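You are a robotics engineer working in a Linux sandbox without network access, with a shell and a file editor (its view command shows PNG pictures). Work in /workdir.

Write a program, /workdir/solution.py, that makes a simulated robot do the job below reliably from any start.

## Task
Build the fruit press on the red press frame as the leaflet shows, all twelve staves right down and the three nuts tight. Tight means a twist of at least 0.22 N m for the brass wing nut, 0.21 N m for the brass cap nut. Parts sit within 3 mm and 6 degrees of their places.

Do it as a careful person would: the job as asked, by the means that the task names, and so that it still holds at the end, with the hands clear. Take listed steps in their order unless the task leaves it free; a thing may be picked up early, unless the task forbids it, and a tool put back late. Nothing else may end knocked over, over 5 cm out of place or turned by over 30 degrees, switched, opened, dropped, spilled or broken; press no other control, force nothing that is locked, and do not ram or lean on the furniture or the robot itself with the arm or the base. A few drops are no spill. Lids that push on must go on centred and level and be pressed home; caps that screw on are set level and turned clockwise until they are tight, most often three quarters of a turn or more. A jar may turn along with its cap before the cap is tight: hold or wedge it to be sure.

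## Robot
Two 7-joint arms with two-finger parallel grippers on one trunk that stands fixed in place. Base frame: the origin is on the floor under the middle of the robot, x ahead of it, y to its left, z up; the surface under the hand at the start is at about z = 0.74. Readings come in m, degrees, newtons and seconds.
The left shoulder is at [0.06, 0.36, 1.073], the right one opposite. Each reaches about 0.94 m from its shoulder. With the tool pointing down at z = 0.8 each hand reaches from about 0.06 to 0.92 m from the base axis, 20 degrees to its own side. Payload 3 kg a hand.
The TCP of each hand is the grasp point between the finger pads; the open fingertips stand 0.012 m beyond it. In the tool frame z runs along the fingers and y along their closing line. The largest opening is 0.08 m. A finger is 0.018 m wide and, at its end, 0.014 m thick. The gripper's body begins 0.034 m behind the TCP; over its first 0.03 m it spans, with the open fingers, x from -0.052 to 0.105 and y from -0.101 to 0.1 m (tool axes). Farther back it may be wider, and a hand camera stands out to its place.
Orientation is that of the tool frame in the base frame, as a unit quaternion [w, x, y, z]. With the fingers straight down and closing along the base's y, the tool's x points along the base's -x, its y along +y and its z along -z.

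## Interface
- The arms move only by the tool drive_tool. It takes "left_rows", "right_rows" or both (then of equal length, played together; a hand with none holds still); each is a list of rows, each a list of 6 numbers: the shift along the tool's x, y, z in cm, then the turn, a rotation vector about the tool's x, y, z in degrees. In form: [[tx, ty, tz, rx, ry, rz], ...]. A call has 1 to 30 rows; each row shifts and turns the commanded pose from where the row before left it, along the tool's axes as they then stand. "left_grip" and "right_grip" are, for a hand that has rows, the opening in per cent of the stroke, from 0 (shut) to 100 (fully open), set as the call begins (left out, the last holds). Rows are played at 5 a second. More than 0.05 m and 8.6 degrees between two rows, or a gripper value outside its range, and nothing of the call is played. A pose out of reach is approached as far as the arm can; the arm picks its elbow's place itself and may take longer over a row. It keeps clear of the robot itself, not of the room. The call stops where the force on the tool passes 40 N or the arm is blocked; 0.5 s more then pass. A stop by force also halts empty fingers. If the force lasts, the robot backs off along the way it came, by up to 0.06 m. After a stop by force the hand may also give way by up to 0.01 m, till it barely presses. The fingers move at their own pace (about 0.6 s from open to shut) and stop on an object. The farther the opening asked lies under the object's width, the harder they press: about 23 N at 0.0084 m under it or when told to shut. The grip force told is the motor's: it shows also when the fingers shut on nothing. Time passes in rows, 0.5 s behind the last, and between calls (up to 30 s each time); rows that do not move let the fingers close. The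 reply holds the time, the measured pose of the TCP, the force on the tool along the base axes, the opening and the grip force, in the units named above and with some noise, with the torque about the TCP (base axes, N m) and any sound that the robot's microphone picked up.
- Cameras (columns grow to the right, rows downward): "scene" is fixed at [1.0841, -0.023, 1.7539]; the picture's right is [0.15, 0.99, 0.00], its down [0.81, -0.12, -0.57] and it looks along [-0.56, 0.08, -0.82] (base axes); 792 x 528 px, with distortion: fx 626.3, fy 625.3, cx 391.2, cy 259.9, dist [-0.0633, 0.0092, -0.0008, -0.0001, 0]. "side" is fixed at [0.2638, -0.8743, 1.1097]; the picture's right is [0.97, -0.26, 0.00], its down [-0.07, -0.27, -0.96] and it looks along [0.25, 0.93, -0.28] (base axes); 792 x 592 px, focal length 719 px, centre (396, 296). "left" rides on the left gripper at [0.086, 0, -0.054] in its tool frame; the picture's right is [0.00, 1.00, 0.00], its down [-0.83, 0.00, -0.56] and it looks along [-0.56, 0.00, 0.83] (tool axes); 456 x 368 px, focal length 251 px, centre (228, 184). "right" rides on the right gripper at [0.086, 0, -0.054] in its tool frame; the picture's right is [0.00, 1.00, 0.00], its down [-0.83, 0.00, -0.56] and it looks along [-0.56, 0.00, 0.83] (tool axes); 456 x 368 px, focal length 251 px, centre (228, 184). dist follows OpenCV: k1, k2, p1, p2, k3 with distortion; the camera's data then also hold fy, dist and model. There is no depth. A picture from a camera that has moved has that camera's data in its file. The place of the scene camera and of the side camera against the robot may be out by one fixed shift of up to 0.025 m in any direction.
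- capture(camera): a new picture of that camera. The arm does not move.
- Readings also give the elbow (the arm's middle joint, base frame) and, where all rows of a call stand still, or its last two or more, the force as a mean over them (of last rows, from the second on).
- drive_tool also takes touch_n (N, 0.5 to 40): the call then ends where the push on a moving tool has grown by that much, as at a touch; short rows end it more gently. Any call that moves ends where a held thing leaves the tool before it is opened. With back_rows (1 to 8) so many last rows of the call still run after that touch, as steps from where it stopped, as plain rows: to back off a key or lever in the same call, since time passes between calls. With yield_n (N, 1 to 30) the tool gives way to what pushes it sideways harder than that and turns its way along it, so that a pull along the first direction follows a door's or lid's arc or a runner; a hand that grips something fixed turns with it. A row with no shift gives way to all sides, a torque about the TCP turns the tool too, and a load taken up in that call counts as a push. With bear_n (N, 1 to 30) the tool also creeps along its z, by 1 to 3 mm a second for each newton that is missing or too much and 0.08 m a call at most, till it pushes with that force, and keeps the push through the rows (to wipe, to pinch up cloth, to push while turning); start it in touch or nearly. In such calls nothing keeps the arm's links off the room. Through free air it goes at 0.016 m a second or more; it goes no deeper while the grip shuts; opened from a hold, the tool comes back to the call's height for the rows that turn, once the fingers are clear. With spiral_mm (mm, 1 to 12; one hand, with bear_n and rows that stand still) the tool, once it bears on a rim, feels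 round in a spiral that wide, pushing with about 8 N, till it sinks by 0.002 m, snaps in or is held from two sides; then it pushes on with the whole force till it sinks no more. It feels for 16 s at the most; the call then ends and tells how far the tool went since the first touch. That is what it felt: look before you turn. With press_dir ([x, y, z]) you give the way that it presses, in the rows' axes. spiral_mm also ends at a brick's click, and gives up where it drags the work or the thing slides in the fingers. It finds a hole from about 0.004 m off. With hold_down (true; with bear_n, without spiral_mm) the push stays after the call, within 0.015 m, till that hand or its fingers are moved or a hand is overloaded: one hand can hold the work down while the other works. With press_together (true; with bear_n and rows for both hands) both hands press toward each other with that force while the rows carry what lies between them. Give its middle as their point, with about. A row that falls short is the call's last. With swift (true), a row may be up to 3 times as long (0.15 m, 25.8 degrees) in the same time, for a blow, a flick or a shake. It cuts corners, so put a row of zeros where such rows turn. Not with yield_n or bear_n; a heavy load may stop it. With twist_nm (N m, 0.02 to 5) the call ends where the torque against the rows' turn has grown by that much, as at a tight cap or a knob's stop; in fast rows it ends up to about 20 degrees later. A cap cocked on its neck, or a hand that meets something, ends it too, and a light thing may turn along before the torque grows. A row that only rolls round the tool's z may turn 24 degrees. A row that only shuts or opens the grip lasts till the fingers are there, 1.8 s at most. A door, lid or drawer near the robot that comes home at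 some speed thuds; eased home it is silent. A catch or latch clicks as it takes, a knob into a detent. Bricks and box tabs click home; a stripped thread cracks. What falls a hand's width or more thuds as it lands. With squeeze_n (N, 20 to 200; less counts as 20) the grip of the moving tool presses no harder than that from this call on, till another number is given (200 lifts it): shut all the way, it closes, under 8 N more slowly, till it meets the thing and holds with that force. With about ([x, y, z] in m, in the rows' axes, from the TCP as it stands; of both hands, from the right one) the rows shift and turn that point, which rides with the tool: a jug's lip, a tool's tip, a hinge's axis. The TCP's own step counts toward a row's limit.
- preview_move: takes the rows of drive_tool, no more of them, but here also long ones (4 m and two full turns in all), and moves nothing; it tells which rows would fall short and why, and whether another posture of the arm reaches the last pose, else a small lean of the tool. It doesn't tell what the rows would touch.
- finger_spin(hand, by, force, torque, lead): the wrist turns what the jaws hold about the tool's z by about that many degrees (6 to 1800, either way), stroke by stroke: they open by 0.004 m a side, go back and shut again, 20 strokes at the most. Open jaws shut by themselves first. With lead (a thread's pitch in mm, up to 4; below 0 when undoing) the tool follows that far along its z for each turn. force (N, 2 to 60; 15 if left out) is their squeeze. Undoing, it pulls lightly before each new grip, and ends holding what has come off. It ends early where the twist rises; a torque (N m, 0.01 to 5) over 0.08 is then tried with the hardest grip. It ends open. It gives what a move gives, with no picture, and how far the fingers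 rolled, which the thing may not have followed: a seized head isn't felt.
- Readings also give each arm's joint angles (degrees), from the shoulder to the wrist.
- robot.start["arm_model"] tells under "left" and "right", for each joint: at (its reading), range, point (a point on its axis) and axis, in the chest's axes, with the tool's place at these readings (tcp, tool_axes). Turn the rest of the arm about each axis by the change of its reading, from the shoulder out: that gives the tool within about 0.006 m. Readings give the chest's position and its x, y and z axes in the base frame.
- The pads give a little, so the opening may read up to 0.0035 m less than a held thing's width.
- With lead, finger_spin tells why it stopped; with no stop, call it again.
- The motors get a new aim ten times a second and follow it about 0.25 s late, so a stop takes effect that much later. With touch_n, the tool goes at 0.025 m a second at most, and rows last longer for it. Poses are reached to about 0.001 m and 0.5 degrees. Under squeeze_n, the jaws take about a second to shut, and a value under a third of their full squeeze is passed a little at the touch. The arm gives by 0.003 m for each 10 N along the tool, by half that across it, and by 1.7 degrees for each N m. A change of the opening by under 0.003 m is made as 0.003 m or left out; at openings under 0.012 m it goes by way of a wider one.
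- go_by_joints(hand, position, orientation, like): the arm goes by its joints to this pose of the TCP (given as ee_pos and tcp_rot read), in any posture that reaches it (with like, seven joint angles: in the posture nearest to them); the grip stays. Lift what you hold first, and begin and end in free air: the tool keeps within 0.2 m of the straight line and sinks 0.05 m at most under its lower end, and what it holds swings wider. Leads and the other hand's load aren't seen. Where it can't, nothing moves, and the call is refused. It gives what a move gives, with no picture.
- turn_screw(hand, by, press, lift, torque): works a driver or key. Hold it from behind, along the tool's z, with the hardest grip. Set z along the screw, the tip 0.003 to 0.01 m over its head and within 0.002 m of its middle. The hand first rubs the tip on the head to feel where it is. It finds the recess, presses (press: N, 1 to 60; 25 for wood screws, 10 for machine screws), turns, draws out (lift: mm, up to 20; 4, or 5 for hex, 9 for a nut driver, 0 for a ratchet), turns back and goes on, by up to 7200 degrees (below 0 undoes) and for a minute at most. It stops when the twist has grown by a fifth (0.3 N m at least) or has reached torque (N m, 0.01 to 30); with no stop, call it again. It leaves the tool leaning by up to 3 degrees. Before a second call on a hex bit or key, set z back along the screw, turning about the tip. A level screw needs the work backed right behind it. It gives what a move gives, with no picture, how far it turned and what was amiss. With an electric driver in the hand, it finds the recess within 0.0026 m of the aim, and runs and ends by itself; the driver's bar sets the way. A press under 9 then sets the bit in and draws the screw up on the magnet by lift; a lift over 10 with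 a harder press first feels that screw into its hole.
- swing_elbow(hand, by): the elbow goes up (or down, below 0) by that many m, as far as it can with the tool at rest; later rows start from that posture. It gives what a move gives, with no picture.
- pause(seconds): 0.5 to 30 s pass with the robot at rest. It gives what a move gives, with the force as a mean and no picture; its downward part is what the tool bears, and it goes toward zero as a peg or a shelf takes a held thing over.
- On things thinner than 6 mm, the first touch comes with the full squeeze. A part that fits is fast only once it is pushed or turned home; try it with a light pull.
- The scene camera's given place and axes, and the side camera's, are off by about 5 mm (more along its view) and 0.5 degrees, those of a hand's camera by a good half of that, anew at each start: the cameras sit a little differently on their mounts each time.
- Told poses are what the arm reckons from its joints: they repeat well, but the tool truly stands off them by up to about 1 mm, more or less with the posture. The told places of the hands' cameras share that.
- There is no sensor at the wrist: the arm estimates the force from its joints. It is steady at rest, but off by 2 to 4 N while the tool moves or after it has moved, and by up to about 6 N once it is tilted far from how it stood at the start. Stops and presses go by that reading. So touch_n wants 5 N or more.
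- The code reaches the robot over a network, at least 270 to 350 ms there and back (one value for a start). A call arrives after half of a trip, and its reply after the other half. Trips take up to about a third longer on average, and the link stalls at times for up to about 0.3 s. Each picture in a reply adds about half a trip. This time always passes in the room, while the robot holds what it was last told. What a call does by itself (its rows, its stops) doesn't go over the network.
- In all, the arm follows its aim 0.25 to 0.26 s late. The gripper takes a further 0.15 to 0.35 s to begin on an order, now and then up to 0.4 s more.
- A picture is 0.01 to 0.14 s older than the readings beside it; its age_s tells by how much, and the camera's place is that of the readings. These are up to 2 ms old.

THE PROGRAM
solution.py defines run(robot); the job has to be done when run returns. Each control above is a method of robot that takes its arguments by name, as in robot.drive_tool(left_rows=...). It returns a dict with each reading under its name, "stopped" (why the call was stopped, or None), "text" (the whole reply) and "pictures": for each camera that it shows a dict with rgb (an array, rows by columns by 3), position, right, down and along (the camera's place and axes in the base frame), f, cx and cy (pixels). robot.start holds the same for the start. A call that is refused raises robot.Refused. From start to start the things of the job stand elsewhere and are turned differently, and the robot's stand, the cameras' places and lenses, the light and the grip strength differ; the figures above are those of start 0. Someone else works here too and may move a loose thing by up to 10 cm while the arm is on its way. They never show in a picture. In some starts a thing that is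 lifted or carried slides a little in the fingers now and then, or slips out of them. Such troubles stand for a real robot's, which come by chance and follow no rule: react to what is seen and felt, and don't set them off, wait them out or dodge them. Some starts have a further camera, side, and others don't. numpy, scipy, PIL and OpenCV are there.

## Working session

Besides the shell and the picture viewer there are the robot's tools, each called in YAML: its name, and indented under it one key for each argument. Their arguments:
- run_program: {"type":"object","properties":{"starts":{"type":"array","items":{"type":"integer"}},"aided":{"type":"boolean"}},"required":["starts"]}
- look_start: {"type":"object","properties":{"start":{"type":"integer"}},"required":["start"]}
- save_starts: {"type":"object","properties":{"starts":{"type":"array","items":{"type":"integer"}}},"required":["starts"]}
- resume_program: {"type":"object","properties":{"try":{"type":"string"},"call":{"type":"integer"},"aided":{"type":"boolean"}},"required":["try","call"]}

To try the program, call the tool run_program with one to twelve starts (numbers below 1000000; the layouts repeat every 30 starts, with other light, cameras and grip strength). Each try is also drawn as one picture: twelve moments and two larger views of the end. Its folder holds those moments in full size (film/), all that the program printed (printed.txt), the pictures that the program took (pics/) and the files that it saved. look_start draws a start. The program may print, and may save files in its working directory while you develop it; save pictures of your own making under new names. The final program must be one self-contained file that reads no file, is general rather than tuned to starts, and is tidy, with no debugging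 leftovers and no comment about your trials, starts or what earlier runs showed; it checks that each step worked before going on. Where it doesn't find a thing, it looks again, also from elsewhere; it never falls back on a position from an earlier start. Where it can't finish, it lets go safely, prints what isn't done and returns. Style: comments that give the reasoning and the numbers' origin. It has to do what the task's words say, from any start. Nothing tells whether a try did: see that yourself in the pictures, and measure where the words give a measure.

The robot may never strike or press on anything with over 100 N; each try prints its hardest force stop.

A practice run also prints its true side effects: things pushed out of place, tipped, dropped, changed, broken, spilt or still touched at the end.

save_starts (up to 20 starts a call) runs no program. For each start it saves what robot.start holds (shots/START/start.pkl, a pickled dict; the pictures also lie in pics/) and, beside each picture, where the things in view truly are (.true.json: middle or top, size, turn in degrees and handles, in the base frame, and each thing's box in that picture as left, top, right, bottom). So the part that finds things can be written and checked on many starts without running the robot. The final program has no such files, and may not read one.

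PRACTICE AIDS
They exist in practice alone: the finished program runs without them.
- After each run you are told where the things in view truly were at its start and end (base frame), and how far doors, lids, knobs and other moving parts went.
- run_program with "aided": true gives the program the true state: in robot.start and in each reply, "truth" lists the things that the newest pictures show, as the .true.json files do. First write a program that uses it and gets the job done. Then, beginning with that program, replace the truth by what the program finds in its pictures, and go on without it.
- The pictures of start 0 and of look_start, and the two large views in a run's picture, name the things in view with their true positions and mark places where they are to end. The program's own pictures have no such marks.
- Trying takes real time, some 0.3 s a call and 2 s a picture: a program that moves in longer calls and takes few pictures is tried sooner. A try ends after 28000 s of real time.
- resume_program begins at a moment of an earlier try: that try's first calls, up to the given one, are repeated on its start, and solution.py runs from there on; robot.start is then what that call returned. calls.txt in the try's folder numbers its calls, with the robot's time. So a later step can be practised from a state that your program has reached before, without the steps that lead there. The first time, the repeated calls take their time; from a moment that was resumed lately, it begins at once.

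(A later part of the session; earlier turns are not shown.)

run_program:
  starts: [75,76,78,80,81,82,83,84,85,86,87,88]

```text
start 75: the program ran to its end; ended at 1770 s after 797 calls; force stops 0; side effects: none; picture: runs/034_start75/film.png
truly, at the start (base frame, m): black hoop cage middle [0.531, 0.246, 0.784], turned -100.0 degrees; beech stave middle [0.36, 0.115, 0.804], turned -90.0 degrees; beech stave middle [0.406, 0.115, 0.804], turned -90.0 degrees; beech stave middle [0.452, 0.115, 0.804], turned -90.0 degrees; beech stave middle [0.498, 0.115, 0.804], turned -90.0 degrees; beech stave middle [0.544, 0.115, 0.804], turned -90.0 degrees; beech stave middle [0.59, 0.115, 0.804], turned -90.0 degrees; beech stave middle [0.36, -0.315, 0.804], turned -90.0 degrees; beech stave middle [0.406, -0.315, 0.804], turned -90.0 degrees; beech stave middle [0.452, -0.315, 0.804], turned -90.0 degrees; beech stave middle [0.498, -0.315, 0.804], turned -90.0 degrees; beech stave middle [0.544, -0.315, 0.804], turned -90.0 degrees; beech stave middle [0.59, -0.315, 0.804], turned -90.0 degrees; press head middle [0.415, -0.416, 0.812], turned 1.0 degrees; steel collar middle [0.391, -0.051, 0.744], turned 49.0 degrees; steel collar middle [0.335, -0.073, 0.744], turned 86.0 degrees
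truly, at the end (base frame, m): black hoop cage middle [0.5, -0.1, 0.829], turned -90.0 degrees; beech stave middle [0.437, -0.083, 0.845], turned -105.0 degrees; beech stave middle [0.453, -0.053, 0.845], turned 45.0 degrees; beech stave middle [0.483, -0.036, 0.845], turned -165.0 degrees; beech stave middle [0.517, -0.036, 0.845], turned -15.0 degrees; beech stave middle [0.547, -0.054, 0.845], turned 135.0 degrees; beech stave middle [0.564, -0.083, 0.845], turned -75.0 degrees; beech stave middle [0.436, -0.117, 0.845], turned -75.0 degrees; beech stave middle [0.453, -0.147, 0.845], turned -45.0 degrees; beech stave middle [0.483, -0.164, 0.845], turned 165.0 degrees; beech stave middle [0.517, -0.164, 0.845], turned -165.0 degrees; beech stave middle [0.546, -0.147, 0.845], turned 45.0 degrees; beech stave middle [0.564, -0.117, 0.845], turned -105.0 degrees; press head middle [0.5, -0.099, 0.954], turned -90.0 degrees; steel collar middle [0.5, 0.025, 0.944], turned -47.0 degrees; steel collar middle [0.5, -0.226, 0.944], turned 176.0 degrees
Trouble: the left hand has no free way.
Trouble: the left hand has no free way.
Trouble: the left hand has no free way.
The press is built.

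start 76: the program ran to its end; ended at 1970 s after 865 calls; force stops 0; side effects: none; picture: runs/034_start76/film.png
truly, at the start (base frame, m): black hoop cage middle [0.675, 0.475, 0.784], turned 21.0 degrees; beech stave middle [0.36, 0.265, 0.804], turned -90.0 degrees; beech stave middle [0.406, 0.265, 0.804], turned -90.0 degrees; beech stave middle [0.452, 0.265, 0.804], turned -90.0 degrees; beech stave middle [0.498, 0.265, 0.804], turned -90.0 degrees; beech stave middle [0.544, 0.265, 0.804], turned -90.0 degrees; beech stave middle [0.59, 0.265, 0.804], turned -90.0 degrees; beech stave middle [0.36, -0.165, 0.804], turned -90.0 degrees; beech stave middle [0.406, -0.165, 0.804], turned -90.0 degrees; beech stave middle [0.452, -0.165, 0.804], turned -90.0 degrees; beech stave middle [0.498, -0.165, 0.804], turned -90.0 degrees; beech stave middle [0.544, -0.165, 0.804], turned -90.0 degrees; beech stave middle [0.59, -0.165, 0.804], turned -90.0 degrees; press head middle [0.489, -0.271, 0.812], turned -6.0 degrees; steel collar middle [0.338, 0.071, 0.744], turned 68.0 degrees; steel collar middle [0.65, -0.063, 0.744], turned 139.0 degrees
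truly, at the end (base frame, m): black hoop cage middle [0.499, 0.05, 0.829], turned -90.0 degrees; beech stave middle [0.436, 0.067, 0.845], turned -105.0 degrees; beech stave middle [0.453, 0.097, 0.845], turned -135.0 degrees; beech stave middle [0.482, 0.114, 0.845], turned -165.0 degrees; beech stave middle [0.517, 0.114, 0.845], turned -15.0 degrees; beech stave middle [0.546, 0.097, 0.845], turned -45.0 degrees; beech stave middle [0.563, 0.067, 0.845], turned -75.0 degrees; beech stave middle [0.436, 0.033, 0.845], turned -75.0 degrees; beech stave middle [0.453, 0.004, 0.845], turned -45.0 degrees; beech stave middle [0.482, -0.014, 0.845], turned -15.0 degrees; beech stave middle [0.517, -0.013, 0.845], turned -164.0 degrees; beech stave middle [0.547, 0.003, 0.845], turned 45.0 degrees; beech stave middle [0.563, 0.033, 0.845], turned -105.0 degrees; press head middle [0.5, 0.05, 0.954], turned -90.0 degrees; steel collar middle [0.501, 0.175, 0.944], turned 158.0 degrees; steel collar middle [0.5, -0.075, 0.944], turned -147.0 degrees
Trouble: the stave slipped out of the left hand.
Trouble: the stave slipped out of the right hand.
Trouble: the stave slipped out of the right hand.
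The press is built.

start 78: the program ran to its end; ended at 2009 s after 855 calls; force stops 0; side effects: none; picture: runs/034_start78/film.png
truly, at the start (base frame, m): black hoop cage middle [0.546, 0.291, 0.784], turned 172.0 degrees; beech stave middle [0.31, 0.115, 0.804], turned -90.0 degrees; beech stave middle [0.356, 0.115, 0.804], turned -90.0 degrees; beech stave middle [0.402, 0.115, 0.804], turned -90.0 degrees; beech stave middle [0.448, 0.115, 0.804], turned -90.0 degrees; beech stave middle [0.494, 0.115, 0.804], turned -90.0 degrees; beech stave middle [0.54, 0.115, 0.804], turned -90.0 degrees; beech stave middle [0.31, -0.315, 0.804], turned -90.0 degrees; beech stave middle [0.356, -0.315, 0.804], turned -90.0 degrees; beech stave middle [0.402, -0.315, 0.804], turned -90.0 degrees; beech stave middle [0.448, -0.315, 0.804], turned -90.0 degrees; beech stave middle [0.494, -0.315, 0.804], turned -90.0 degrees; beech stave middle [0.54, -0.315, 0.804], turned -90.0 degrees; press head middle [0.549, -0.41, 0.812], turned 4.0 degrees; steel collar middle [0.322, -0.019, 0.744], turned 0.0 degrees; steel collar middle [0.526, -0.252, 0.744], turned 151.0 degrees
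truly, at the end (base frame, m): black hoop cage middle [0.45, -0.099, 0.829], turned 90.0 degrees; beech stave middle [0.386, -0.083, 0.845], turned -105.0 degrees; beech stave middle [0.404, -0.053, 0.845], turned -135.0 degrees; beech stave middle [0.433, -0.036, 0.845], turned -165.0 degrees; beech stave middle [0.467, -0.036, 0.845], turned -15.0 degrees; beech stave middle [0.497, -0.053, 0.845], turned 135.0 degrees; beech stave middle [0.514, -0.083, 0.845], turned -75.0 degrees; beech stave middle [0.387, -0.117, 0.845], turned -75.0 degrees; beech stave middle [0.404, -0.146, 0.845], turned -45.0 degrees; beech stave middle [0.433, -0.163, 0.845], turned -15.0 degrees; beech stave middle [0.467, -0.164, 0.845], turned -165.0 degrees; beech stave middle [0.497, -0.146, 0.845], turned 45.0 degrees; beech stave middle [0.514, -0.116, 0.845], turned 75.0 degrees; press head middle [0.451, -0.101, 0.954], turned -90.0 degrees; steel collar middle [0.45, 0.025, 0.944], turned 23.0 degrees; black cross handle middle [0.451, -0.101, 1.01], turned -91.0 degrees
Trouble: the fingers met something on their way to the collar.
Trouble: the collar slipped out of the left hand.
Trouble: the wing nut slipped out of the left hand.
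The press is built.

start 80: the program ran to its end; ended at 1540 s after 656 calls; force stops 0; side effects: none; picture: runs/034_start80/film.png
truly, at the start (base frame, m): black hoop cage middle [0.742, 0.279, 0.784], turned -145.0 degrees; beech stave middle [0.41, 0.065, 0.804], turned -90.0 degrees; beech stave middle [0.456, 0.065, 0.804], turned -90.0 degrees; beech stave middle [0.502, 0.065, 0.804], turned -90.0 degrees; beech stave middle [0.548, 0.065, 0.804], turned -90.0 degrees; beech stave middle [0.594, 0.065, 0.804], turned -90.0 degrees; beech stave middle [0.64, 0.065, 0.804], turned -90.0 degrees; beech stave middle [0.41, -0.365, 0.804], turned -90.0 degrees; beech stave middle [0.456, -0.365, 0.804], turned -90.0 degrees; beech stave middle [0.502, -0.365, 0.804], turned -90.0 degrees; beech stave middle [0.548, -0.365, 0.804], turned -90.0 degrees; beech stave middle [0.594, -0.365, 0.804], turned -90.0 degrees; beech stave middle [0.64, -0.365, 0.804], turned -90.0 degrees; press head middle [0.527, -0.464, 0.812], turned -1.0 degrees; steel collar middle [0.435, -0.114, 0.744], turned -170.0 degrees; steel collar middle [0.386, -0.21, 0.744], turned 5.0 degrees
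truly, at the end (base frame, m): black hoop cage middle [0.55, -0.15, 0.829], turned -90.0 degrees; beech stave middle [0.487, -0.133, 0.845], turned -105.0 degrees; beech stave middle [0.504, -0.104, 0.845], turned 45.0 degrees; beech stave middle [0.533, -0.087, 0.845], turned -165.0 degrees; beech stave middle [0.568, -0.087, 0.845], turned -15.0 degrees; beech stave middle [0.598, -0.104, 0.845], turned 135.0 degrees; beech stave middle [0.614, -0.134, 0.845], turned -75.0 degrees; beech stave middle [0.487, -0.167, 0.845], turned -75.0 degrees; beech stave middle [0.504, -0.197, 0.845], turned 135.0 degrees; beech stave middle [0.533, -0.214, 0.845], turned 165.0 degrees; beech stave middle [0.568, -0.214, 0.845], turned -165.0 degrees; beech stave middle [0.596, -0.197, 0.845], turned -135.0 degrees; beech stave middle [0.614, -0.167, 0.845], turned -105.0 degrees; press head middle [0.55, -0.15, 0.954], turned -90.0 degrees; steel collar middle [0.55, -0.025, 0.944], turned -23.0 degrees; steel collar middle [0.55, -0.275, 0.944], turned 56.0 degrees
Trouble: the stave slipped out of the left hand.
Trouble: the wing nut slipped out of the left hand.
Trouble: no hand can take the wing nut to its seat.
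Trouble: no hand can take the wing nut to its seat.
Trouble: no hand can take the wing nut to its seat.
Trouble: no hand can take the wing nut to its seat.
Not done: handle, cap nut, wing nut

start 81: the program ran to its end; ended at 2398 s after 1104 calls; force stops 0; side effects: none; picture: runs/034_start81/film.png
truly, at the start (base frame, m): black hoop cage middle [0.57, 0.301, 0.784], turned 32.0 degrees; beech stave middle [0.36, 0.115, 0.804], turned -90.0 degrees; beech stave middle [0.406, 0.115, 0.804], turned -90.0 degrees; beech stave middle [0.452, 0.115, 0.804], turned -90.0 degrees; beech stave middle [0.498, 0.115, 0.804], turned -90.0 degrees; beech stave middle [0.544, 0.115, 0.804], turned -90.0 degrees; beech stave middle [0.59, 0.115, 0.804], turned -90.0 degrees; beech stave middle [0.36, -0.315, 0.804], turned -90.0 degrees; beech stave middle [0.406, -0.315, 0.804], turned -90.0 degrees; beech stave middle [0.452, -0.315, 0.804], turned -90.0 degrees; beech stave middle [0.498, -0.315, 0.804], turned -90.0 degrees; beech stave middle [0.544, -0.315, 0.804], turned -90.0 degrees; beech stave middle [0.59, -0.315, 0.804], turned -90.0 degrees; press head middle [0.478, -0.423, 0.812], turned -3.0 degrees; steel collar middle [0.283, -0.173, 0.744], turned -169.0 degrees; steel collar middle [0.287, -0.316, 0.744], turned 102.0 degrees
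truly, at the end (base frame, m): black hoop cage middle [0.5, -0.1, 0.829], turned -90.0 degrees; beech stave middle [0.436, -0.084, 0.845], turned -105.0 degrees; beech stave middle [0.453, -0.054, 0.845], turned 45.0 degrees; beech stave middle [0.483, -0.036, 0.845], turned -165.0 degrees; beech stave middle [0.517, -0.036, 0.845], turned -15.0 degrees; beech stave middle [0.547, -0.053, 0.845], turned 135.0 degrees; beech stave middle [0.564, -0.083, 0.845], turned -75.0 degrees; beech stave middle [0.437, -0.118, 0.845], turned -75.0 degrees; beech stave middle [0.454, -0.147, 0.845], turned 135.0 degrees; beech stave middle [0.483, -0.164, 0.845], turned 165.0 degrees; beech stave middle [0.517, -0.164, 0.845], turned -165.0 degrees; beech stave middle [0.546, -0.147, 0.845], turned 46.0 degrees; beech stave middle [0.563, -0.117, 0.845], turned -105.0 degrees; press head middle [0.5, -0.101, 0.954], turned -90.0 degrees; steel collar middle [0.501, 0.025, 0.944], turned -139.0 degrees; steel collar middle [0.501, -0.225, 0.944], turned 112.0 degrees
Trouble: the collar slipped out of the left hand.
Trouble: the wing nut slipped out of the left hand.
Trouble: the wing nut slipped out of the left hand.
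Trouble: the left hand has no free way.
The press is built.

start 82: the program ran to its end; ended at 1356 s after 600 calls; force stops 0; side effects: none; picture: runs/034_start82/film.png
truly, at the start (base frame, m): black hoop cage middle [0.483, 0.194, 0.784], turned -94.0 degrees; beech stave middle [0.31, 0.065, 0.804], turned -90.0 degrees; beech stave middle [0.356, 0.065, 0.804], turned -90.0 degrees; beech stave middle [0.402, 0.065, 0.804], turned -90.0 degrees; beech stave middle [0.448, 0.065, 0.804], turned -90.0 degrees; beech stave middle [0.494, 0.065, 0.804], turned -90.0 degrees; beech stave middle [0.54, 0.065, 0.804], turned -90.0 degrees; beech stave middle [0.31, -0.365, 0.804], turned -90.0 degrees; beech stave middle [0.356, -0.365, 0.804], turned -90.0 degrees; beech stave middle [0.402, -0.365, 0.804], turned -90.0 degrees; beech stave middle [0.448, -0.365, 0.804], turned -90.0 degrees; beech stave middle [0.494, -0.365, 0.804], turned -90.0 degrees; beech stave middle [0.54, -0.365, 0.804], turned -90.0 degrees; press head middle [0.394, -0.466, 0.812], turned -3.0 degrees; steel collar middle [0.311, -0.228, 0.744], turned -51.0 degrees; steel collar middle [0.561, -0.278, 0.744], turned -71.0 degrees
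truly, at the end (base frame, m): black hoop cage middle [0.45, -0.15, 0.829], turned -90.0 degrees; beech stave middle [0.387, -0.133, 0.845], turned -105.0 degrees; beech stave middle [0.403, -0.103, 0.845], turned 45.0 degrees; beech stave middle [0.433, -0.086, 0.845], turned -165.0 degrees; beech stave middle [0.467, -0.086, 0.845], turned -15.0 degrees; beech stave middle [0.497, -0.103, 0.845], turned 135.0 degrees; beech stave middle [0.514, -0.133, 0.845], turned -75.0 degrees; beech stave middle [0.386, -0.167, 0.845], turned -75.0 degrees; beech stave middle [0.403, -0.196, 0.845], turned -45.0 degrees; beech stave middle [0.433, -0.213, 0.845], turned -15.0 degrees; beech stave middle [0.466, -0.214, 0.845], turned -165.0 degrees; beech stave middle [0.496, -0.197, 0.845], turned -135.0 degrees; beech stave middle [0.513, -0.167, 0.845], turned -105.0 degrees; press head middle [0.449, -0.149, 0.954], turned -90.0 degrees; steel collar middle [0.449, -0.025, 0.944], turned -171.0 degrees; steel collar middle [0.451, -0.276, 0.944], turned 39.0 degrees
Trouble: the wing nut slipped out of the left hand.
Trouble: no hand can take the wing nut to its seat.
Trouble: no hand can take the wing nut to its seat.
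Trouble: no hand can take the wing nut to its seat.
Trouble: no hand can take the wing nut to its seat.
Not done: handle, cap nut, wing nut

start 83: the program ran to its end; ended at 1920 s after 879 calls; force stops 0; side effects: none; picture: runs/034_start83/film.png
truly, at the start (base frame, m): black hoop cage middle [0.661, 0.255, 0.784], turned 88.0 degrees; beech stave middle [0.41, 0.115, 0.804], turned -90.0 degrees; beech stave middle [0.456, 0.115, 0.804], turned -90.0 degrees; beech stave middle [0.502, 0.115, 0.804], turned -90.0 degrees; beech stave middle [0.548, 0.115, 0.804], turned -90.0 degrees; beech stave middle [0.594, 0.115, 0.804], turned -90.0 degrees; beech stave middle [0.64, 0.115, 0.804], turned -90.0 degrees; beech stave middle [0.41, -0.315, 0.804], turned -90.0 degrees; beech stave middle [0.456, -0.315, 0.804], turned -90.0 degrees; beech stave middle [0.502, -0.315, 0.804], turned -90.0 degrees; beech stave middle [0.548, -0.315, 0.804], turned -90.0 degrees; beech stave middle [0.594, -0.315, 0.804], turned -90.0 degrees; beech stave middle [0.64, -0.315, 0.804], turned -90.0 degrees; press head middle [0.714, -0.536, 0.812], turned -83.0 degrees; steel collar middle [0.421, -0.044, 0.744], turned 93.0 degrees; steel collar middle [0.468, -0.185, 0.744], turned -117.0 degrees
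truly, at the end (base frame, m): black hoop cage middle [0.549, -0.1, 0.829], turned 90.0 degrees; beech stave middle [0.486, -0.083, 0.845], turned -105.0 degrees; beech stave middle [0.503, -0.054, 0.845], turned 45.0 degrees; beech stave middle [0.532, -0.036, 0.845], turned -165.0 degrees; beech stave middle [0.567, -0.036, 0.845], turned -15.0 degrees; beech stave middle [0.596, -0.053, 0.845], turned 135.0 degrees; beech stave middle [0.613, -0.083, 0.845], turned -75.0 degrees; beech stave middle [0.486, -0.117, 0.845], turned -75.0 degrees; beech stave middle [0.503, -0.147, 0.845], turned 135.0 degrees; beech stave middle [0.533, -0.164, 0.845], turned -15.0 degrees; beech stave middle [0.567, -0.164, 0.845], turned -165.0 degrees; beech stave middle [0.595, -0.147, 0.845], turned -135.0 degrees; beech stave middle [0.613, -0.118, 0.845], turned -105.0 degrees; press head middle [0.549, -0.1, 0.954], turned -90.0 degrees; steel collar middle [0.551, 0.025, 0.944], turned 32.0 degrees; steel collar middle [0.551, -0.225, 0.944], turned -68.0 degrees
Trouble: the stave slipped out of the right hand.
Trouble: the collar could not be gripped.
The press is built.

start 84: the program ran to its end; ended at 1819 s after 845 calls; force stops 0; side effects: none; picture: runs/034_start84/film.png
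truly, at the start (base frame, m): black hoop cage middle [0.641, 0.404, 0.784], turned -20.0 degrees; beech stave middle [0.36, 0.215, 0.804], turned -90.0 degrees; beech stave middle [0.406, 0.215, 0.804], turned -90.0 degrees; beech stave middle [0.452, 0.215, 0.804], turned -90.0 degrees; beech stave middle [0.498, 0.215, 0.804], turned -90.0 degrees; beech stave middle [0.544, 0.215, 0.804], turned -90.0 degrees; beech stave middle [0.59, 0.215, 0.804], turned -90.0 degrees; beech stave middle [0.36, -0.215, 0.804], turned -90.0 degrees; beech stave middle [0.406, -0.215, 0.804], turned -90.0 degrees; beech stave middle [0.452, -0.215, 0.804], turned -90.0 degrees; beech stave middle [0.498, -0.215, 0.804], turned -90.0 degrees; beech stave middle [0.544, -0.215, 0.804], turned -90.0 degrees; beech stave middle [0.59, -0.215, 0.804], turned -90.0 degrees; press head middle [0.47, -0.331, 0.812], turned 1.0 degrees; steel collar middle [0.335, -0.036, 0.744], turned -4.0 degrees; steel collar middle [0.277, 0.05, 0.744], turned 168.0 degrees
truly, at the end (base frame, m): black hoop cage middle [0.5, 0.0, 0.829], turned -90.0 degrees; beech stave middle [0.436, 0.017, 0.845], turned -105.0 degrees; beech stave middle [0.453, 0.047, 0.845], turned -135.0 degrees; beech stave middle [0.483, 0.064, 0.845], turned -165.0 degrees; beech stave middle [0.517, 0.064, 0.845], turned -15.0 degrees; beech stave middle [0.547, 0.047, 0.845], turned 135.0 degrees; beech stave middle [0.563, 0.017, 0.845], turned -75.0 degrees; beech stave middle [0.436, -0.017, 0.845], turned -75.0 degrees; beech stave middle [0.453, -0.047, 0.845], turned -45.0 degrees; beech stave middle [0.483, -0.063, 0.845], turned -15.0 degrees; beech stave middle [0.517, -0.064, 0.845], turned -165.0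 degrees; beech stave middle [0.546, -0.047, 0.845], turned -135.0 degrees; beech stave middle [0.563, -0.017, 0.845], turned -105.0 degrees; press head middle [0.5, 0.0, 0.954], turned -90.0 degrees; steel collar middle [0.501, -0.125, 0.944], turned 66.0 degrees; steel collar middle [0.5, 0.126, 0.944], turned 157.0 degrees
Trouble: the stave slipped out of the right hand.
Trouble: the cap nut slipped out of the right hand.
The press is built.

start 85: the program ran to its end; ended at 2460 s after 1028 calls; force stops 0; side effects: none; picture: runs/034_start85/film.png
truly, at the start (base frame, m): black hoop cage middle [0.666, 0.435, 0.784], turned -176.0 degrees; beech stave middle [0.46, 0.215, 0.804], turned -90.0 degrees; beech stave middle [0.506, 0.215, 0.804], turned -90.0 degrees; beech stave middle [0.552, 0.215, 0.804], turned -90.0 degrees; beech stave middle [0.598, 0.215, 0.804], turned -90.0 degrees; beech stave middle [0.644, 0.215, 0.804], turned -90.0 degrees; beech stave middle [0.69, 0.215, 0.804], turned -90.0 degrees; beech stave middle [0.46, -0.215, 0.804], turned -90.0 degrees; beech stave middle [0.506, -0.215, 0.804], turned -90.0 degrees; beech stave middle [0.552, -0.215, 0.804], turned -90.0 degrees; beech stave middle [0.598, -0.215, 0.804], turned -90.0 degrees; beech stave middle [0.644, -0.215, 0.804], turned -90.0 degrees; beech stave middle [0.69, -0.215, 0.804], turned -90.0 degrees; press head middle [0.577, -0.321, 0.812], turned -2.0 degrees; steel collar middle [0.364, -0.13, 0.744], turned 29.0 degrees; steel collar middle [0.702, 0.117, 0.744], turned 40.0 degrees
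truly, at the end (base frame, m): black hoop cage middle [0.601, 0.0, 0.829], turned 90.0 degrees; beech stave middle [0.537, 0.017, 0.845], turned -105.0 degrees; beech stave middle [0.554, 0.047, 0.845], turned 45.0 degrees; beech stave middle [0.584, 0.064, 0.845], turned 15.0 degrees; beech stave middle [0.617, 0.064, 0.845], turned -15.0 degrees; beech stave middle [0.647, 0.047, 0.845], turned 135.0 degrees; beech stave middle [0.664, 0.017, 0.845], turned -75.0 degrees; beech stave middle [0.536, -0.017, 0.845], turned -75.0 degrees; beech stave middle [0.554, -0.046, 0.845], turned 135.0 degrees; beech stave middle [0.583, -0.064, 0.845], turned 165.0 degrees; beech stave middle [0.618, -0.064, 0.845], turned -165.0 degrees; beech stave middle [0.647, -0.046, 0.845], turned 45.0 degrees; beech stave middle [0.665, -0.017, 0.845], turned -104.0 degrees; press head middle [0.599, 0.0, 0.954], turned -90.0 degrees; steel collar middle [0.6, -0.126, 0.944], turned 44.0 degrees; steel collar middle [0.6, 0.125, 0.944], turned -80.0 degrees
Trouble: no hand can take the wing nut to its seat.
Trouble: no hand can take the wing nut to its seat.
Trouble: no hand can take the wing nut to its seat.
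Trouble: no hand can take the wing nut to its seat.
Not done: handle, cap nut, wing nut

start 86: the program ran to its end; ended at 2098 s after 948 calls; force stops 0; side effects: none; picture: runs/034_start86/film.png
truly, at the start (base frame, m): black hoop cage middle [0.792, 0.31, 0.784], turned 9.0 degrees; beech stave middle [0.46, 0.115, 0.804], turned -90.0 degrees; beech stave middle [0.506, 0.115, 0.804], turned -90.0 degrees; beech stave middle [0.552, 0.115, 0.804], turned -90.0 degrees; beech stave middle [0.598, 0.115, 0.804], turned -90.0 degrees; beech stave middle [0.644, 0.115, 0.804], turned -90.0 degrees; beech stave middle [0.69, 0.115, 0.804], turned -90.0 degrees; beech stave middle [0.46, -0.315, 0.804], turned -90.0 degrees; beech stave middle [0.506, -0.315, 0.804], turned -90.0 degrees; beech stave middle [0.552, -0.315, 0.804], turned -90.0 degrees; beech stave middle [0.598, -0.315, 0.804], turned -90.0 degrees; beech stave middle [0.644, -0.315, 0.804], turned -90.0 degrees; beech stave middle [0.69, -0.315, 0.804], turned -90.0 degrees; press head middle [0.514, -0.431, 0.812], turned -1.0 degrees; steel collar middle [0.607, 0.208, 0.744], turned 119.0 degrees; steel collar middle [0.493, -0.22, 0.744], turned 29.0 degrees
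truly, at the end (base frame, m): black hoop cage middle [0.6, -0.1, 0.829], turned 90.0 degrees; beech stave middle [0.536, -0.083, 0.845], turned -105.0 degrees; beech stave middle [0.553, -0.053, 0.845], turned 45.0 degrees; beech stave middle [0.583, -0.036, 0.845], turned -165.0 degrees; beech stave middle [0.664, -0.083, 0.845], turned -75.0 degrees; beech stave middle [0.617, -0.036, 0.845], turned -15.0 degrees; beech stave middle [0.647, -0.053, 0.845], turned 135.0 degrees; beech stave middle [0.536, -0.117, 0.845], turned -75.0 degrees; beech stave middle [0.554, -0.146, 0.845], turned -45.0 degrees; beech stave middle [0.583, -0.164, 0.845], turned -15.0 degrees; beech stave middle [0.617, -0.163, 0.845], turned -165.0 degrees; beech stave middle [0.646, -0.146, 0.845], turned -135.0 degrees; beech stave middle [0.663, -0.117, 0.845], turned -105.0 degrees; press head middle [0.6, -0.1, 0.954], turned -90.0 degrees; steel collar middle [0.6, 0.025, 0.944], turned 90.0 degrees; steel collar middle [0.601, -0.225, 0.944], turned 65.0 degrees
Trouble: the cage slipped out of the left hand.
Trouble: the stave slipped out of the left hand.
Trouble: the stave slipped out of the right hand.
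Trouble: the cap nut slipped out of the right hand.
The press is built.

start 87: the program ran to its end; ended at 1906 s after 1014 calls; force stops 0; side effects: none; picture: runs/034_start87/film.png
truly, at the start (base frame, m): black hoop cage middle [0.63, 0.289, 0.784], turned -130.0 degrees; beech stave middle [0.36, 0.115, 0.804], turned -90.0 degrees; beech stave middle [0.406, 0.115, 0.804], turned -90.0 degrees; beech stave middle [0.452, 0.115, 0.804], turned -90.0 degrees; beech stave middle [0.498, 0.115, 0.804], turned -90.0 degrees; beech stave middle [0.544, 0.115, 0.804], turned -90.0 degrees; beech stave middle [0.59, 0.115, 0.804], turned -90.0 degrees; beech stave middle [0.36, -0.315, 0.804], turned -90.0 degrees; beech stave middle [0.406, -0.315, 0.804], turned -90.0 degrees; beech stave middle [0.452, -0.315, 0.804], turned -90.0 degrees; beech stave middle [0.498, -0.315, 0.804], turned -90.0 degrees; beech stave middle [0.544, -0.315, 0.804], turned -90.0 degrees; beech stave middle [0.59, -0.315, 0.804], turned -90.0 degrees; press head middle [0.407, -0.424, 0.812], turned 0.0 degrees; steel collar middle [0.374, -0.067, 0.744], turned 94.0 degrees; steel collar middle [0.375, -0.004, 0.744], turned -15.0 degrees
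truly, at the end (base frame, m): black hoop cage middle [0.5, -0.1, 0.829], turned 90.0 degrees; beech stave middle [0.436, -0.083, 0.845], turned -105.0 degrees; beech stave middle [0.453, -0.053, 0.845], turned 45.0 degrees; beech stave middle [0.482, -0.036, 0.845], turned -165.0 degrees; beech stave middle [0.517, -0.036, 0.845], turned -15.0 degrees; beech stave middle [0.546, -0.053, 0.845], turned 135.0 degrees; beech stave middle [0.564, -0.083, 0.845], turned -75.0 degrees; beech stave middle [0.436, -0.117, 0.845], turned -75.0 degrees; beech stave middle [0.453, -0.146, 0.845], turned -45.0 degrees; beech stave middle [0.482, -0.164, 0.845], turned 165.0 degrees; beech stave middle [0.516, -0.164, 0.845], turned -165.0 degrees; beech stave middle [0.546, -0.147, 0.845], turned 45.0 degrees; beech stave middle [0.563, -0.117, 0.845], turned -105.0 degrees; press head middle [0.499, -0.1, 0.954], turned -90.0 degrees; steel collar middle [0.5, -0.225, 0.944], turned -114.0 degrees; steel collar middle [0.5, 0.024, 0.944], turned -70.0 degrees
The press is built.

start 88: the program ran to its end; ended at 1775 s after 819 calls; force stops 0; side effects: none; picture: runs/034_start88/film.png
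truly, at the start (base frame, m): black hoop cage middle [0.681, 0.535, 0.784], turned -3.0 degrees; beech stave middle [0.46, 0.265, 0.804], turned -90.0 degrees; beech stave middle [0.506, 0.265, 0.804], turned -90.0 degrees; beech stave middle [0.552, 0.265, 0.804], turned -90.0 degrees; beech stave middle [0.598, 0.265, 0.804], turned -90.0 degrees; beech stave middle [0.644, 0.265, 0.804], turned -90.0 degrees; beech stave middle [0.69, 0.265, 0.804], turned -90.0 degrees; beech stave middle [0.46, -0.165, 0.804], turned -90.0 degrees; beech stave middle [0.506, -0.165, 0.804], turned -90.0 degrees; beech stave middle [0.552, -0.165, 0.804], turned -90.0 degrees; beech stave middle [0.598, -0.165, 0.804], turned -90.0 degrees; beech stave middle [0.644, -0.165, 0.804], turned -90.0 degrees; beech stave middle [0.69, -0.165, 0.804], turned -90.0 degrees; press head middle [0.605, -0.277, 0.812], turned -3.0 degrees; steel collar middle [0.478, 0.138, 0.744], turned 48.0 degrees; steel collar middle [0.508, 0.198, 0.744], turned 149.0 degrees
truly, at the end (base frame, m): black hoop cage middle [0.601, 0.05, 0.829], turned -90.0 degrees; beech stave middle [0.536, 0.067, 0.845], turned -105.0 degrees; beech stave middle [0.554, 0.097, 0.845], turned 45.0 degrees; beech stave middle [0.583, 0.114, 0.845], turned 15.0 degrees; beech stave middle [0.618, 0.114, 0.845], turned -15.0 degrees; beech stave middle [0.647, 0.097, 0.845], turned 135.0 degrees; beech stave middle [0.664, 0.067, 0.845], turned -75.0 degrees; beech stave middle [0.537, 0.033, 0.845], turned -75.0 degrees; beech stave middle [0.554, 0.003, 0.845], turned -45.0 degrees; beech stave middle [0.584, -0.014, 0.845], turned -15.0 degrees; beech stave middle [0.618, -0.014, 0.845], turned -165.0 degrees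; beech stave middle [0.648, 0.003, 0.845], turned 45.0 degrees; beech stave middle [0.665, 0.033, 0.845], turned -105.0 degrees; press head middle [0.6, 0.05, 0.954], turned -90.0 degrees; steel collar middle [0.6, -0.075, 0.944], turned 8.0 degrees; steel collar middle [0.6, 0.175, 0.944], turned 89.0 degrees
Trouble: the stave slipped out of the left hand.
Trouble: the stave slipped out of the right hand.
The press is built.
```

```bash
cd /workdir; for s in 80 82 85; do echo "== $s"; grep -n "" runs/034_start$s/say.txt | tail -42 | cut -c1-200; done
```

```text
== 80
222:[484 1140s] turn 2129 T -0.02 F [ 5.4 -0.8 0.3] 0.0161 None
223:[485 1141s] turn 2135 T 0.00 F [ 5.8 -0.7 0.7] 0.0161 None
224:[486 1142s] turn 2141 T 0.04 F [ 4. -1.1 1.2] 0.0161 None
225:[487 1144s] turn 2148 T 0.05 F [ 3.1 -2.4 1.1] 0.0161 None
226:[488 1145s] turn 2154 T 0.08 F [ 3.4 -3.3 0.8] 0.0161 None
227:[489 1146s] turn 2160 T -0.01 F [ 3.1 -2.8 1.1] 0.0159 None
228:[490 1147s] turn 2166 T -0.10 F [ 1.3 -3. 0.1] 0.0153 None
229:[491 1148s] turn 2171 T -0.09 F [ 3. -2.6 -0.2] 0.0151 None
230:[492 1149s] turn 2177 T -0.12 F [0.6 0.3 0. ] 0.0151 None
231:[493 1150s] turn 2183 T -0.01 F [ 1.5 -1.1 0.8] 0.0151 None
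232:[494 1151s] turn 2189 T 0.09 F [ 2. -0.2 0.6] 0.0151 None
233:[495 1152s] turn 2195 T 0.14 F [ 1.4 -2. 0.1] 0.0153 None
234:[496 1153s] turn 2201 T 0.18 F [ 0.7 -0.1 0.3] 0.0153 None
235:[497 1154s] turn 2207 T 0.27 F [ 2.2 -1.5 0. ] 0.0159 None
236:[498 1155s] turn 2213 T 0.33 F [ 1.4 -0.8 0.4] 0.0161 None
237:[499 1156s] turn 2219 T 0.44 F [ 0.5 -1.3 2.1] 0.0161 None
238:[500 1157s] turn 2224 T 0.60 F [ 4.1 -1.7 2.2] 0.0161 None
239:[503 1161s] inspect wing nut [ -0.2 1.1 -0. 0. -0. 124.4] e0.82 c0.50
240:[503 1161s] pick wing nut left 1.26/1.58 rough True slant False lean 0 yaw -85 -> 180 tilt 90 -> 90  
241:[508 1176s] spot wing nut ['0.70/0.82', '0.69/0.82'] [ 0.4 0.1 0.1 -0. -1.1 0. ]
242:[511 1184s] grasp [ 0.2 0.3 -0.2] gap 0.0406 of 0.0416 [ 1.6 -0.5 -0.7] 26.9
243:[513 1187s] TROUBLE the wing nut slipped out of the left hand
244:[536 1229s] spot handle ['0.66/0.54'] [-0.6 -0.3 0.7 -0. 0. -0.1]
245:[536 1229s] spot cap nut ['0.78/0.69'] [-0.9 0.6 -0.3 -0. -0. -1.6]
246:[536 1229s] guess wing nut [-64.2 65.6 8.5] tilt 94 0.71/0.75
247:[552 1275s] close 4 [-62.7 66.3 8.4] tilt 90 0.61/0.61
248:[552 1275s] TROUBLE no hand can take the wing nut to its seat
249:[578 1346s] spot handle ['0.66/0.54'] [-0.2 -0.7 -0. -0. 0. -0.1]
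250:[578 1346s] spot cap nut ['0.72/0.69'] [ 1.3 -0.2 -0.3 -0. -0. 3.7]
251:[578 1346s] spot wing nut ['0.73/0.71'] [ 1. -0.3 -0.9 -0.1 0.9 -17. ]
252:[578 1346s] TROUBLE no hand can take the wing nut to its seat
253:[603 1408s] spot handle ['0.62/0.54'] [ 0.4 0.3 0.1 -0. -0. -0.3]
254:[603 1408s] spot cap nut ['0.75/0.70'] [ 0.2 0.3 0.1 -0. -0. -1.1]
255:[603 1408s] spot wing nut ['0.73/0.71'] [ -0.1 0.1 0.6 0.2 -1.3 -17. ]
256:[603 1408s] TROUBLE no hand can take the wing nut to its seat
257:[628 1470s] spot handle ['0.64/0.54'] [ 0.2 -1.1 -0.1 -0. 0. 0.3]
258:[628 1470s] spot cap nut ['0.68/0.71'] [-0.3 0. 0.4 -0. -0. 3.7]
259:[628 1470s] spot wing nut ['0.71/0.72'] [ -1.1 -0.4 -0.2 -0.5 3.3 -17. ]
260:[628 1470s] TROUBLE no hand can take the wing nut to its seat
261:[654 1534s] spot handle ['0.65/0.54'] [-0.4 0.5 -0.2 -0. 0. -0.4]
262:[654 1534s] spot cap nut ['0.64/0.68'] [-0.4 0.3 0. -0. 0. -7. ]
263:[654 1534s] spot wing nut ['0.75/0.74'] [ 0.7 -0.1 -0.6 0.3 -2.2 -17. ]
== 82
185:[418 983s] turn 2111 T 0.16 F [-0.8 -1.7 0. ] 0.0152 None
186:[419 984s] turn 2117 T 0.07 F [-0.1 -2.2 -1.6] 0.0152 None
187:[420 985s] turn 2123 T -0.01 F [ 0.8 -2.4 -0.9] 0.0152 None
188:[421 986s] turn 2129 T 0.04 F [ 0.9 -1.6 -0.6] 0.0152 None
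189:[422 987s] turn 2135 T 0.16 F [-0.6 -1. -0.3] 0.0152 None
190:[423 988s] turn 2141 T 0.06 F [ 0.2 -1.9 0.1] 0.0152 None
191:[424 989s] turn 2147 T 0.00 F [-0.2 -1.2 -1.5] 0.0152 None
192:[425 990s] turn 2153 T -0.01 F [ 0. -1.9 -0.5] 0.0152 None
193:[426 991s] turn 2159 T 0.07 F [-0.9 -2.4 0.2] 0.0152 None
194:[427 992s] turn 2165 T -0.01 F [-0.6 -1.5 0.1] 0.0152 None
195:[428 993s] turn 2171 T 0.24 F [-0.6 -1.5 -0.2] 0.0152 None
196:[429 994s] turn 2177 T 0.39 F [ 0.6 -2.1 -0.4] 0.0152 None
197:[430 995s] turn 2183 T 0.31 F [ 0.6 -2. -0.7] 0.0158 None
198:[431 996s] turn 2189 T 0.47 F [ 0. -2.8 0.1] 0.016 None
199:[432 998s] turn 2195 T 0.48 F [-0.2 -2.6 0.6] 0.016 None
200:[433 999s] turn 2200 T 0.59 F [ 0.2 -3.2 -1.8] 0.0163 None
201:[434 1000s] turn 2206 T 0.62 F [-0.6 -2.8 -0.4] 0.0165 None
202:[437 1004s] inspect wing nut [ 0.6 0.3 -0.1 -0. -0.1 125. ] e0.78 c0.63
203:[437 1004s] pick wing nut left 1.81/4.00 rough True slant False lean 10 yaw -123 -> -45 tilt 90 -> 90  
204:[445 1036s] spot wing nut ['0.81/0.80', '0.79/0.80'] [-0.1 0.2 0.9 -0. -0.7 0. ]
205:[448 1044s] grasp [ 0.1 0.1 -0. ] gap 0.0125 of 0.0131 [-0.2 1.8 -0.4] 22.9
206:[450 1047s] TROUBLE the wing nut slipped out of the left hand
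207:[474 1092s] spot handle ['0.57/0.48'] [-0.4 -0.2 -1.4 -0. 0. -0.9]
208:[474 1092s] spot cap nut ['0.85/0.83'] [-0.1 0.6 -0. 0. 0. -7.5]
209:[474 1092s] guess wing nut [ -27.9 -149.7 8.3] tilt 90 0.65/0.79
210:[486 1121s] close 5 [ -27.4 -149.8 7.4] tilt 89 0.70/0.76
211:[486 1121s] TROUBLE no hand can take the wing nut to its seat
212:[514 1184s] spot handle ['0.59/0.51'] [-0.1 0.4 -0.9 -0. 0. 1.3]
213:[514 1184s] spot cap nut ['0.85/0.81'] [ 0.7 0.9 -0. -0. -0. 8. ]
214:[514 1184s] spot wing nut ['0.61/0.76'] [ 0.3 -0.4 -0.7 -0.1 -0.9 17. ]
215:[514 1184s] TROUBLE no hand can take the wing nut to its seat
216:[542 1240s] spot handle ['0.63/0.49'] [ 1.2 -0.5 -0.4 -0. 0. 0.1]
217:[542 1240s] spot cap nut ['0.83/0.83'] [-0.7 -0.7 -0. 0. 0. -7. ]
218:[542 1240s] spot wing nut ['0.58/0.77'] [-0.1 -0.8 0.2 0. 0. 17. ]
219:[542 1240s] TROUBLE no hand can take the wing nut to its seat
220:[570 1294s] spot handle ['0.61/0.49'] [-0.6 0. 0.2 -0. -0. -0.7]
221:[570 1294s] spot cap nut ['0.85/0.83'] [ 0.1 0.1 -0. 0. -0. 2.5]
222:[570 1294s] spot wing nut ['0.74/0.80'] [-0.2 -0.1 0.5 0. 0. 17. ]
223:[570 1294s] TROUBLE no hand can take the wing nut to its seat
224:[598 1349s] spot handle ['0.62/0.51'] [ 0.4 -0.5 0.7 -0. 0. 0.6]
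225:[598 1349s] spot cap nut ['0.77/0.83'] [ 0.1 0.1 -0. 0. 0. 5. ]
226:[598 1349s] spot wing nut ['0.70/0.79'] [ 0.3 0.4 -0.3 0. 0.2 17. ]
== 85
281:[788 1855s] guess wing nut [-103.2 -16.2 11.8] tilt 0 0.58/0.19
282:[799 1881s] guess wing nut [ 91.6 212.4 15.3] tilt 94 0.64/0.31
283:[807 1900s] close 4 [ 65.3 229.5 8.5] tilt 79 0.65/0.00
284:[807 1900s] guess wing nut [-49.4 214. 18.3] tilt 83 0.61/0.33
285:[818 1928s] close 5 [-99.3 209.4 14.4] tilt 94 0.48/0.16
286:[818 1928s] guess wing nut [ -2.6 213.9 17.5] tilt 85 0.63/0.31
287:[829 1957s] close 5 [ 37. 211.1 20.1] tilt 89 0.66/0.10
288:[833 1968s] guess wing nut [-38.4 201.2 16.6] tilt 104 0.75/0.04
289:[840 1982s] guess wing nut [-11.7 209.5 17.3] tilt 73 0.60/0.29
290:[849 2003s] close 4 [ -8.1 200.4 13.7] tilt 99 0.85/0.00
291:[849 2003s] guess wing nut [-96.3 219. 17.9] tilt 97 0.50/0.26
292:[858 2026s] close 5 [-145.2 209.2 15.7] tilt 87 0.62/0.08
293:[858 2026s] guess wing nut [-145.5 202.1 12.6] tilt 86 0.81/0.00
294:[863 2042s] guess wing nut [ 93.6 223.1 23.2] tilt 90 0.72/0.26
295:[873 2065s] close 5 [ 87.9 201.9 12.7] tilt 90 0.69/0.00
296:[873 2065s] guess wing nut [ 3.5 214.1 14.1] tilt 94 0.59/0.10
297:[884 2089s] guess wing nut [ -55.2 -219.5 15.5] tilt 77 0.56/0.31
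298:[891 2108s] close 4 [ -48.3 -207.6 10.9] tilt 167 0.54/0.24
299:[891 2108s] guess wing nut [-103.7 -16.3 11.7] tilt 0 0.60/0.20
300:[895 2121s] guess wing nut [ -73.7 -199.9 15.1] tilt 104 0.84/0.00
301:[903 2138s] guess wing nut [ -46. -208.1 11. ] tilt 111 0.58/0.35
302:[912 2159s] close 4 [ -1. -206.3 10.7] tilt 172 0.61/0.23
303:[912 2159s] guess wing nut [ -99.3 -205.6 15.2] tilt 99 0.65/0.26
304:[916 2172s] close 3 [-136.6 -200.4 9.3] tilt 95 0.84/0.00
305:[916 2172s] guess wing nut [-131.7 -216.3 12.3] tilt 48 0.56/0.27
306:[927 2199s] close 5 [-133.7 -209.1 15.5] tilt 77 0.57/0.07
307:[932 2212s] guess wing nut [ 52.3 -217.4 11.7] tilt 52 0.67/0.26
308:[941 2232s] close 4 [ -2.5 -199.7 13.3] tilt 102 0.86/0.00
309:[941 2232s] guess wing nut [ 1.6 -218.7 10.6] tilt 53 0.68/0.29
310:[948 2252s] close 4 [ -47.8 -200. 13.8] tilt 102 0.87/0.01
311:[948 2252s] guess wing nut [ -23.2 -787.2 8.5] tilt 90 0.33/0.19
312:[961 2284s] guess wing nut [-103.6 -16.1 11.2] tilt 0 0.78/0.59
313:[977 2322s] close 5 [-103.9 -16. 11.8] tilt 1 0.71/0.57
314:[977 2322s] TROUBLE no hand can take the wing nut to its seat
315:[999 2382s] spot handle ['0.67/0.48'] [-1.6 -0.1 0.1 -0. 0. 0.2]
316:[999 2382s] spot cap nut ['0.80/0.68'] [-0.4 -0.4 0.1 -0. 0. 7.9]
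317:[999 2382s] spot wing nut ['0.59/0.25'] [-0.7 1.2 -0.3 0.3 0.1 12.3]
318:[999 2382s] guess wing nut [ -98.7 -220.5 15.8] tilt 101 0.76/0.23
319:[1007 2403s] close 4 [ -16.5 -202.2 -0.8] tilt 81 0.77/0.00
320:[1007 2403s] guess wing nut [-145.6 216.5 13.6] tilt 90 0.87/0.06
321:[1013 2421s] guess wing nut [-103.7 -16.1 11.8] tilt 0 0.68/0.21
322:[1027 2451s] close 5 [-103.5 -15.8 11.4] tilt 1 0.72/0.60
```

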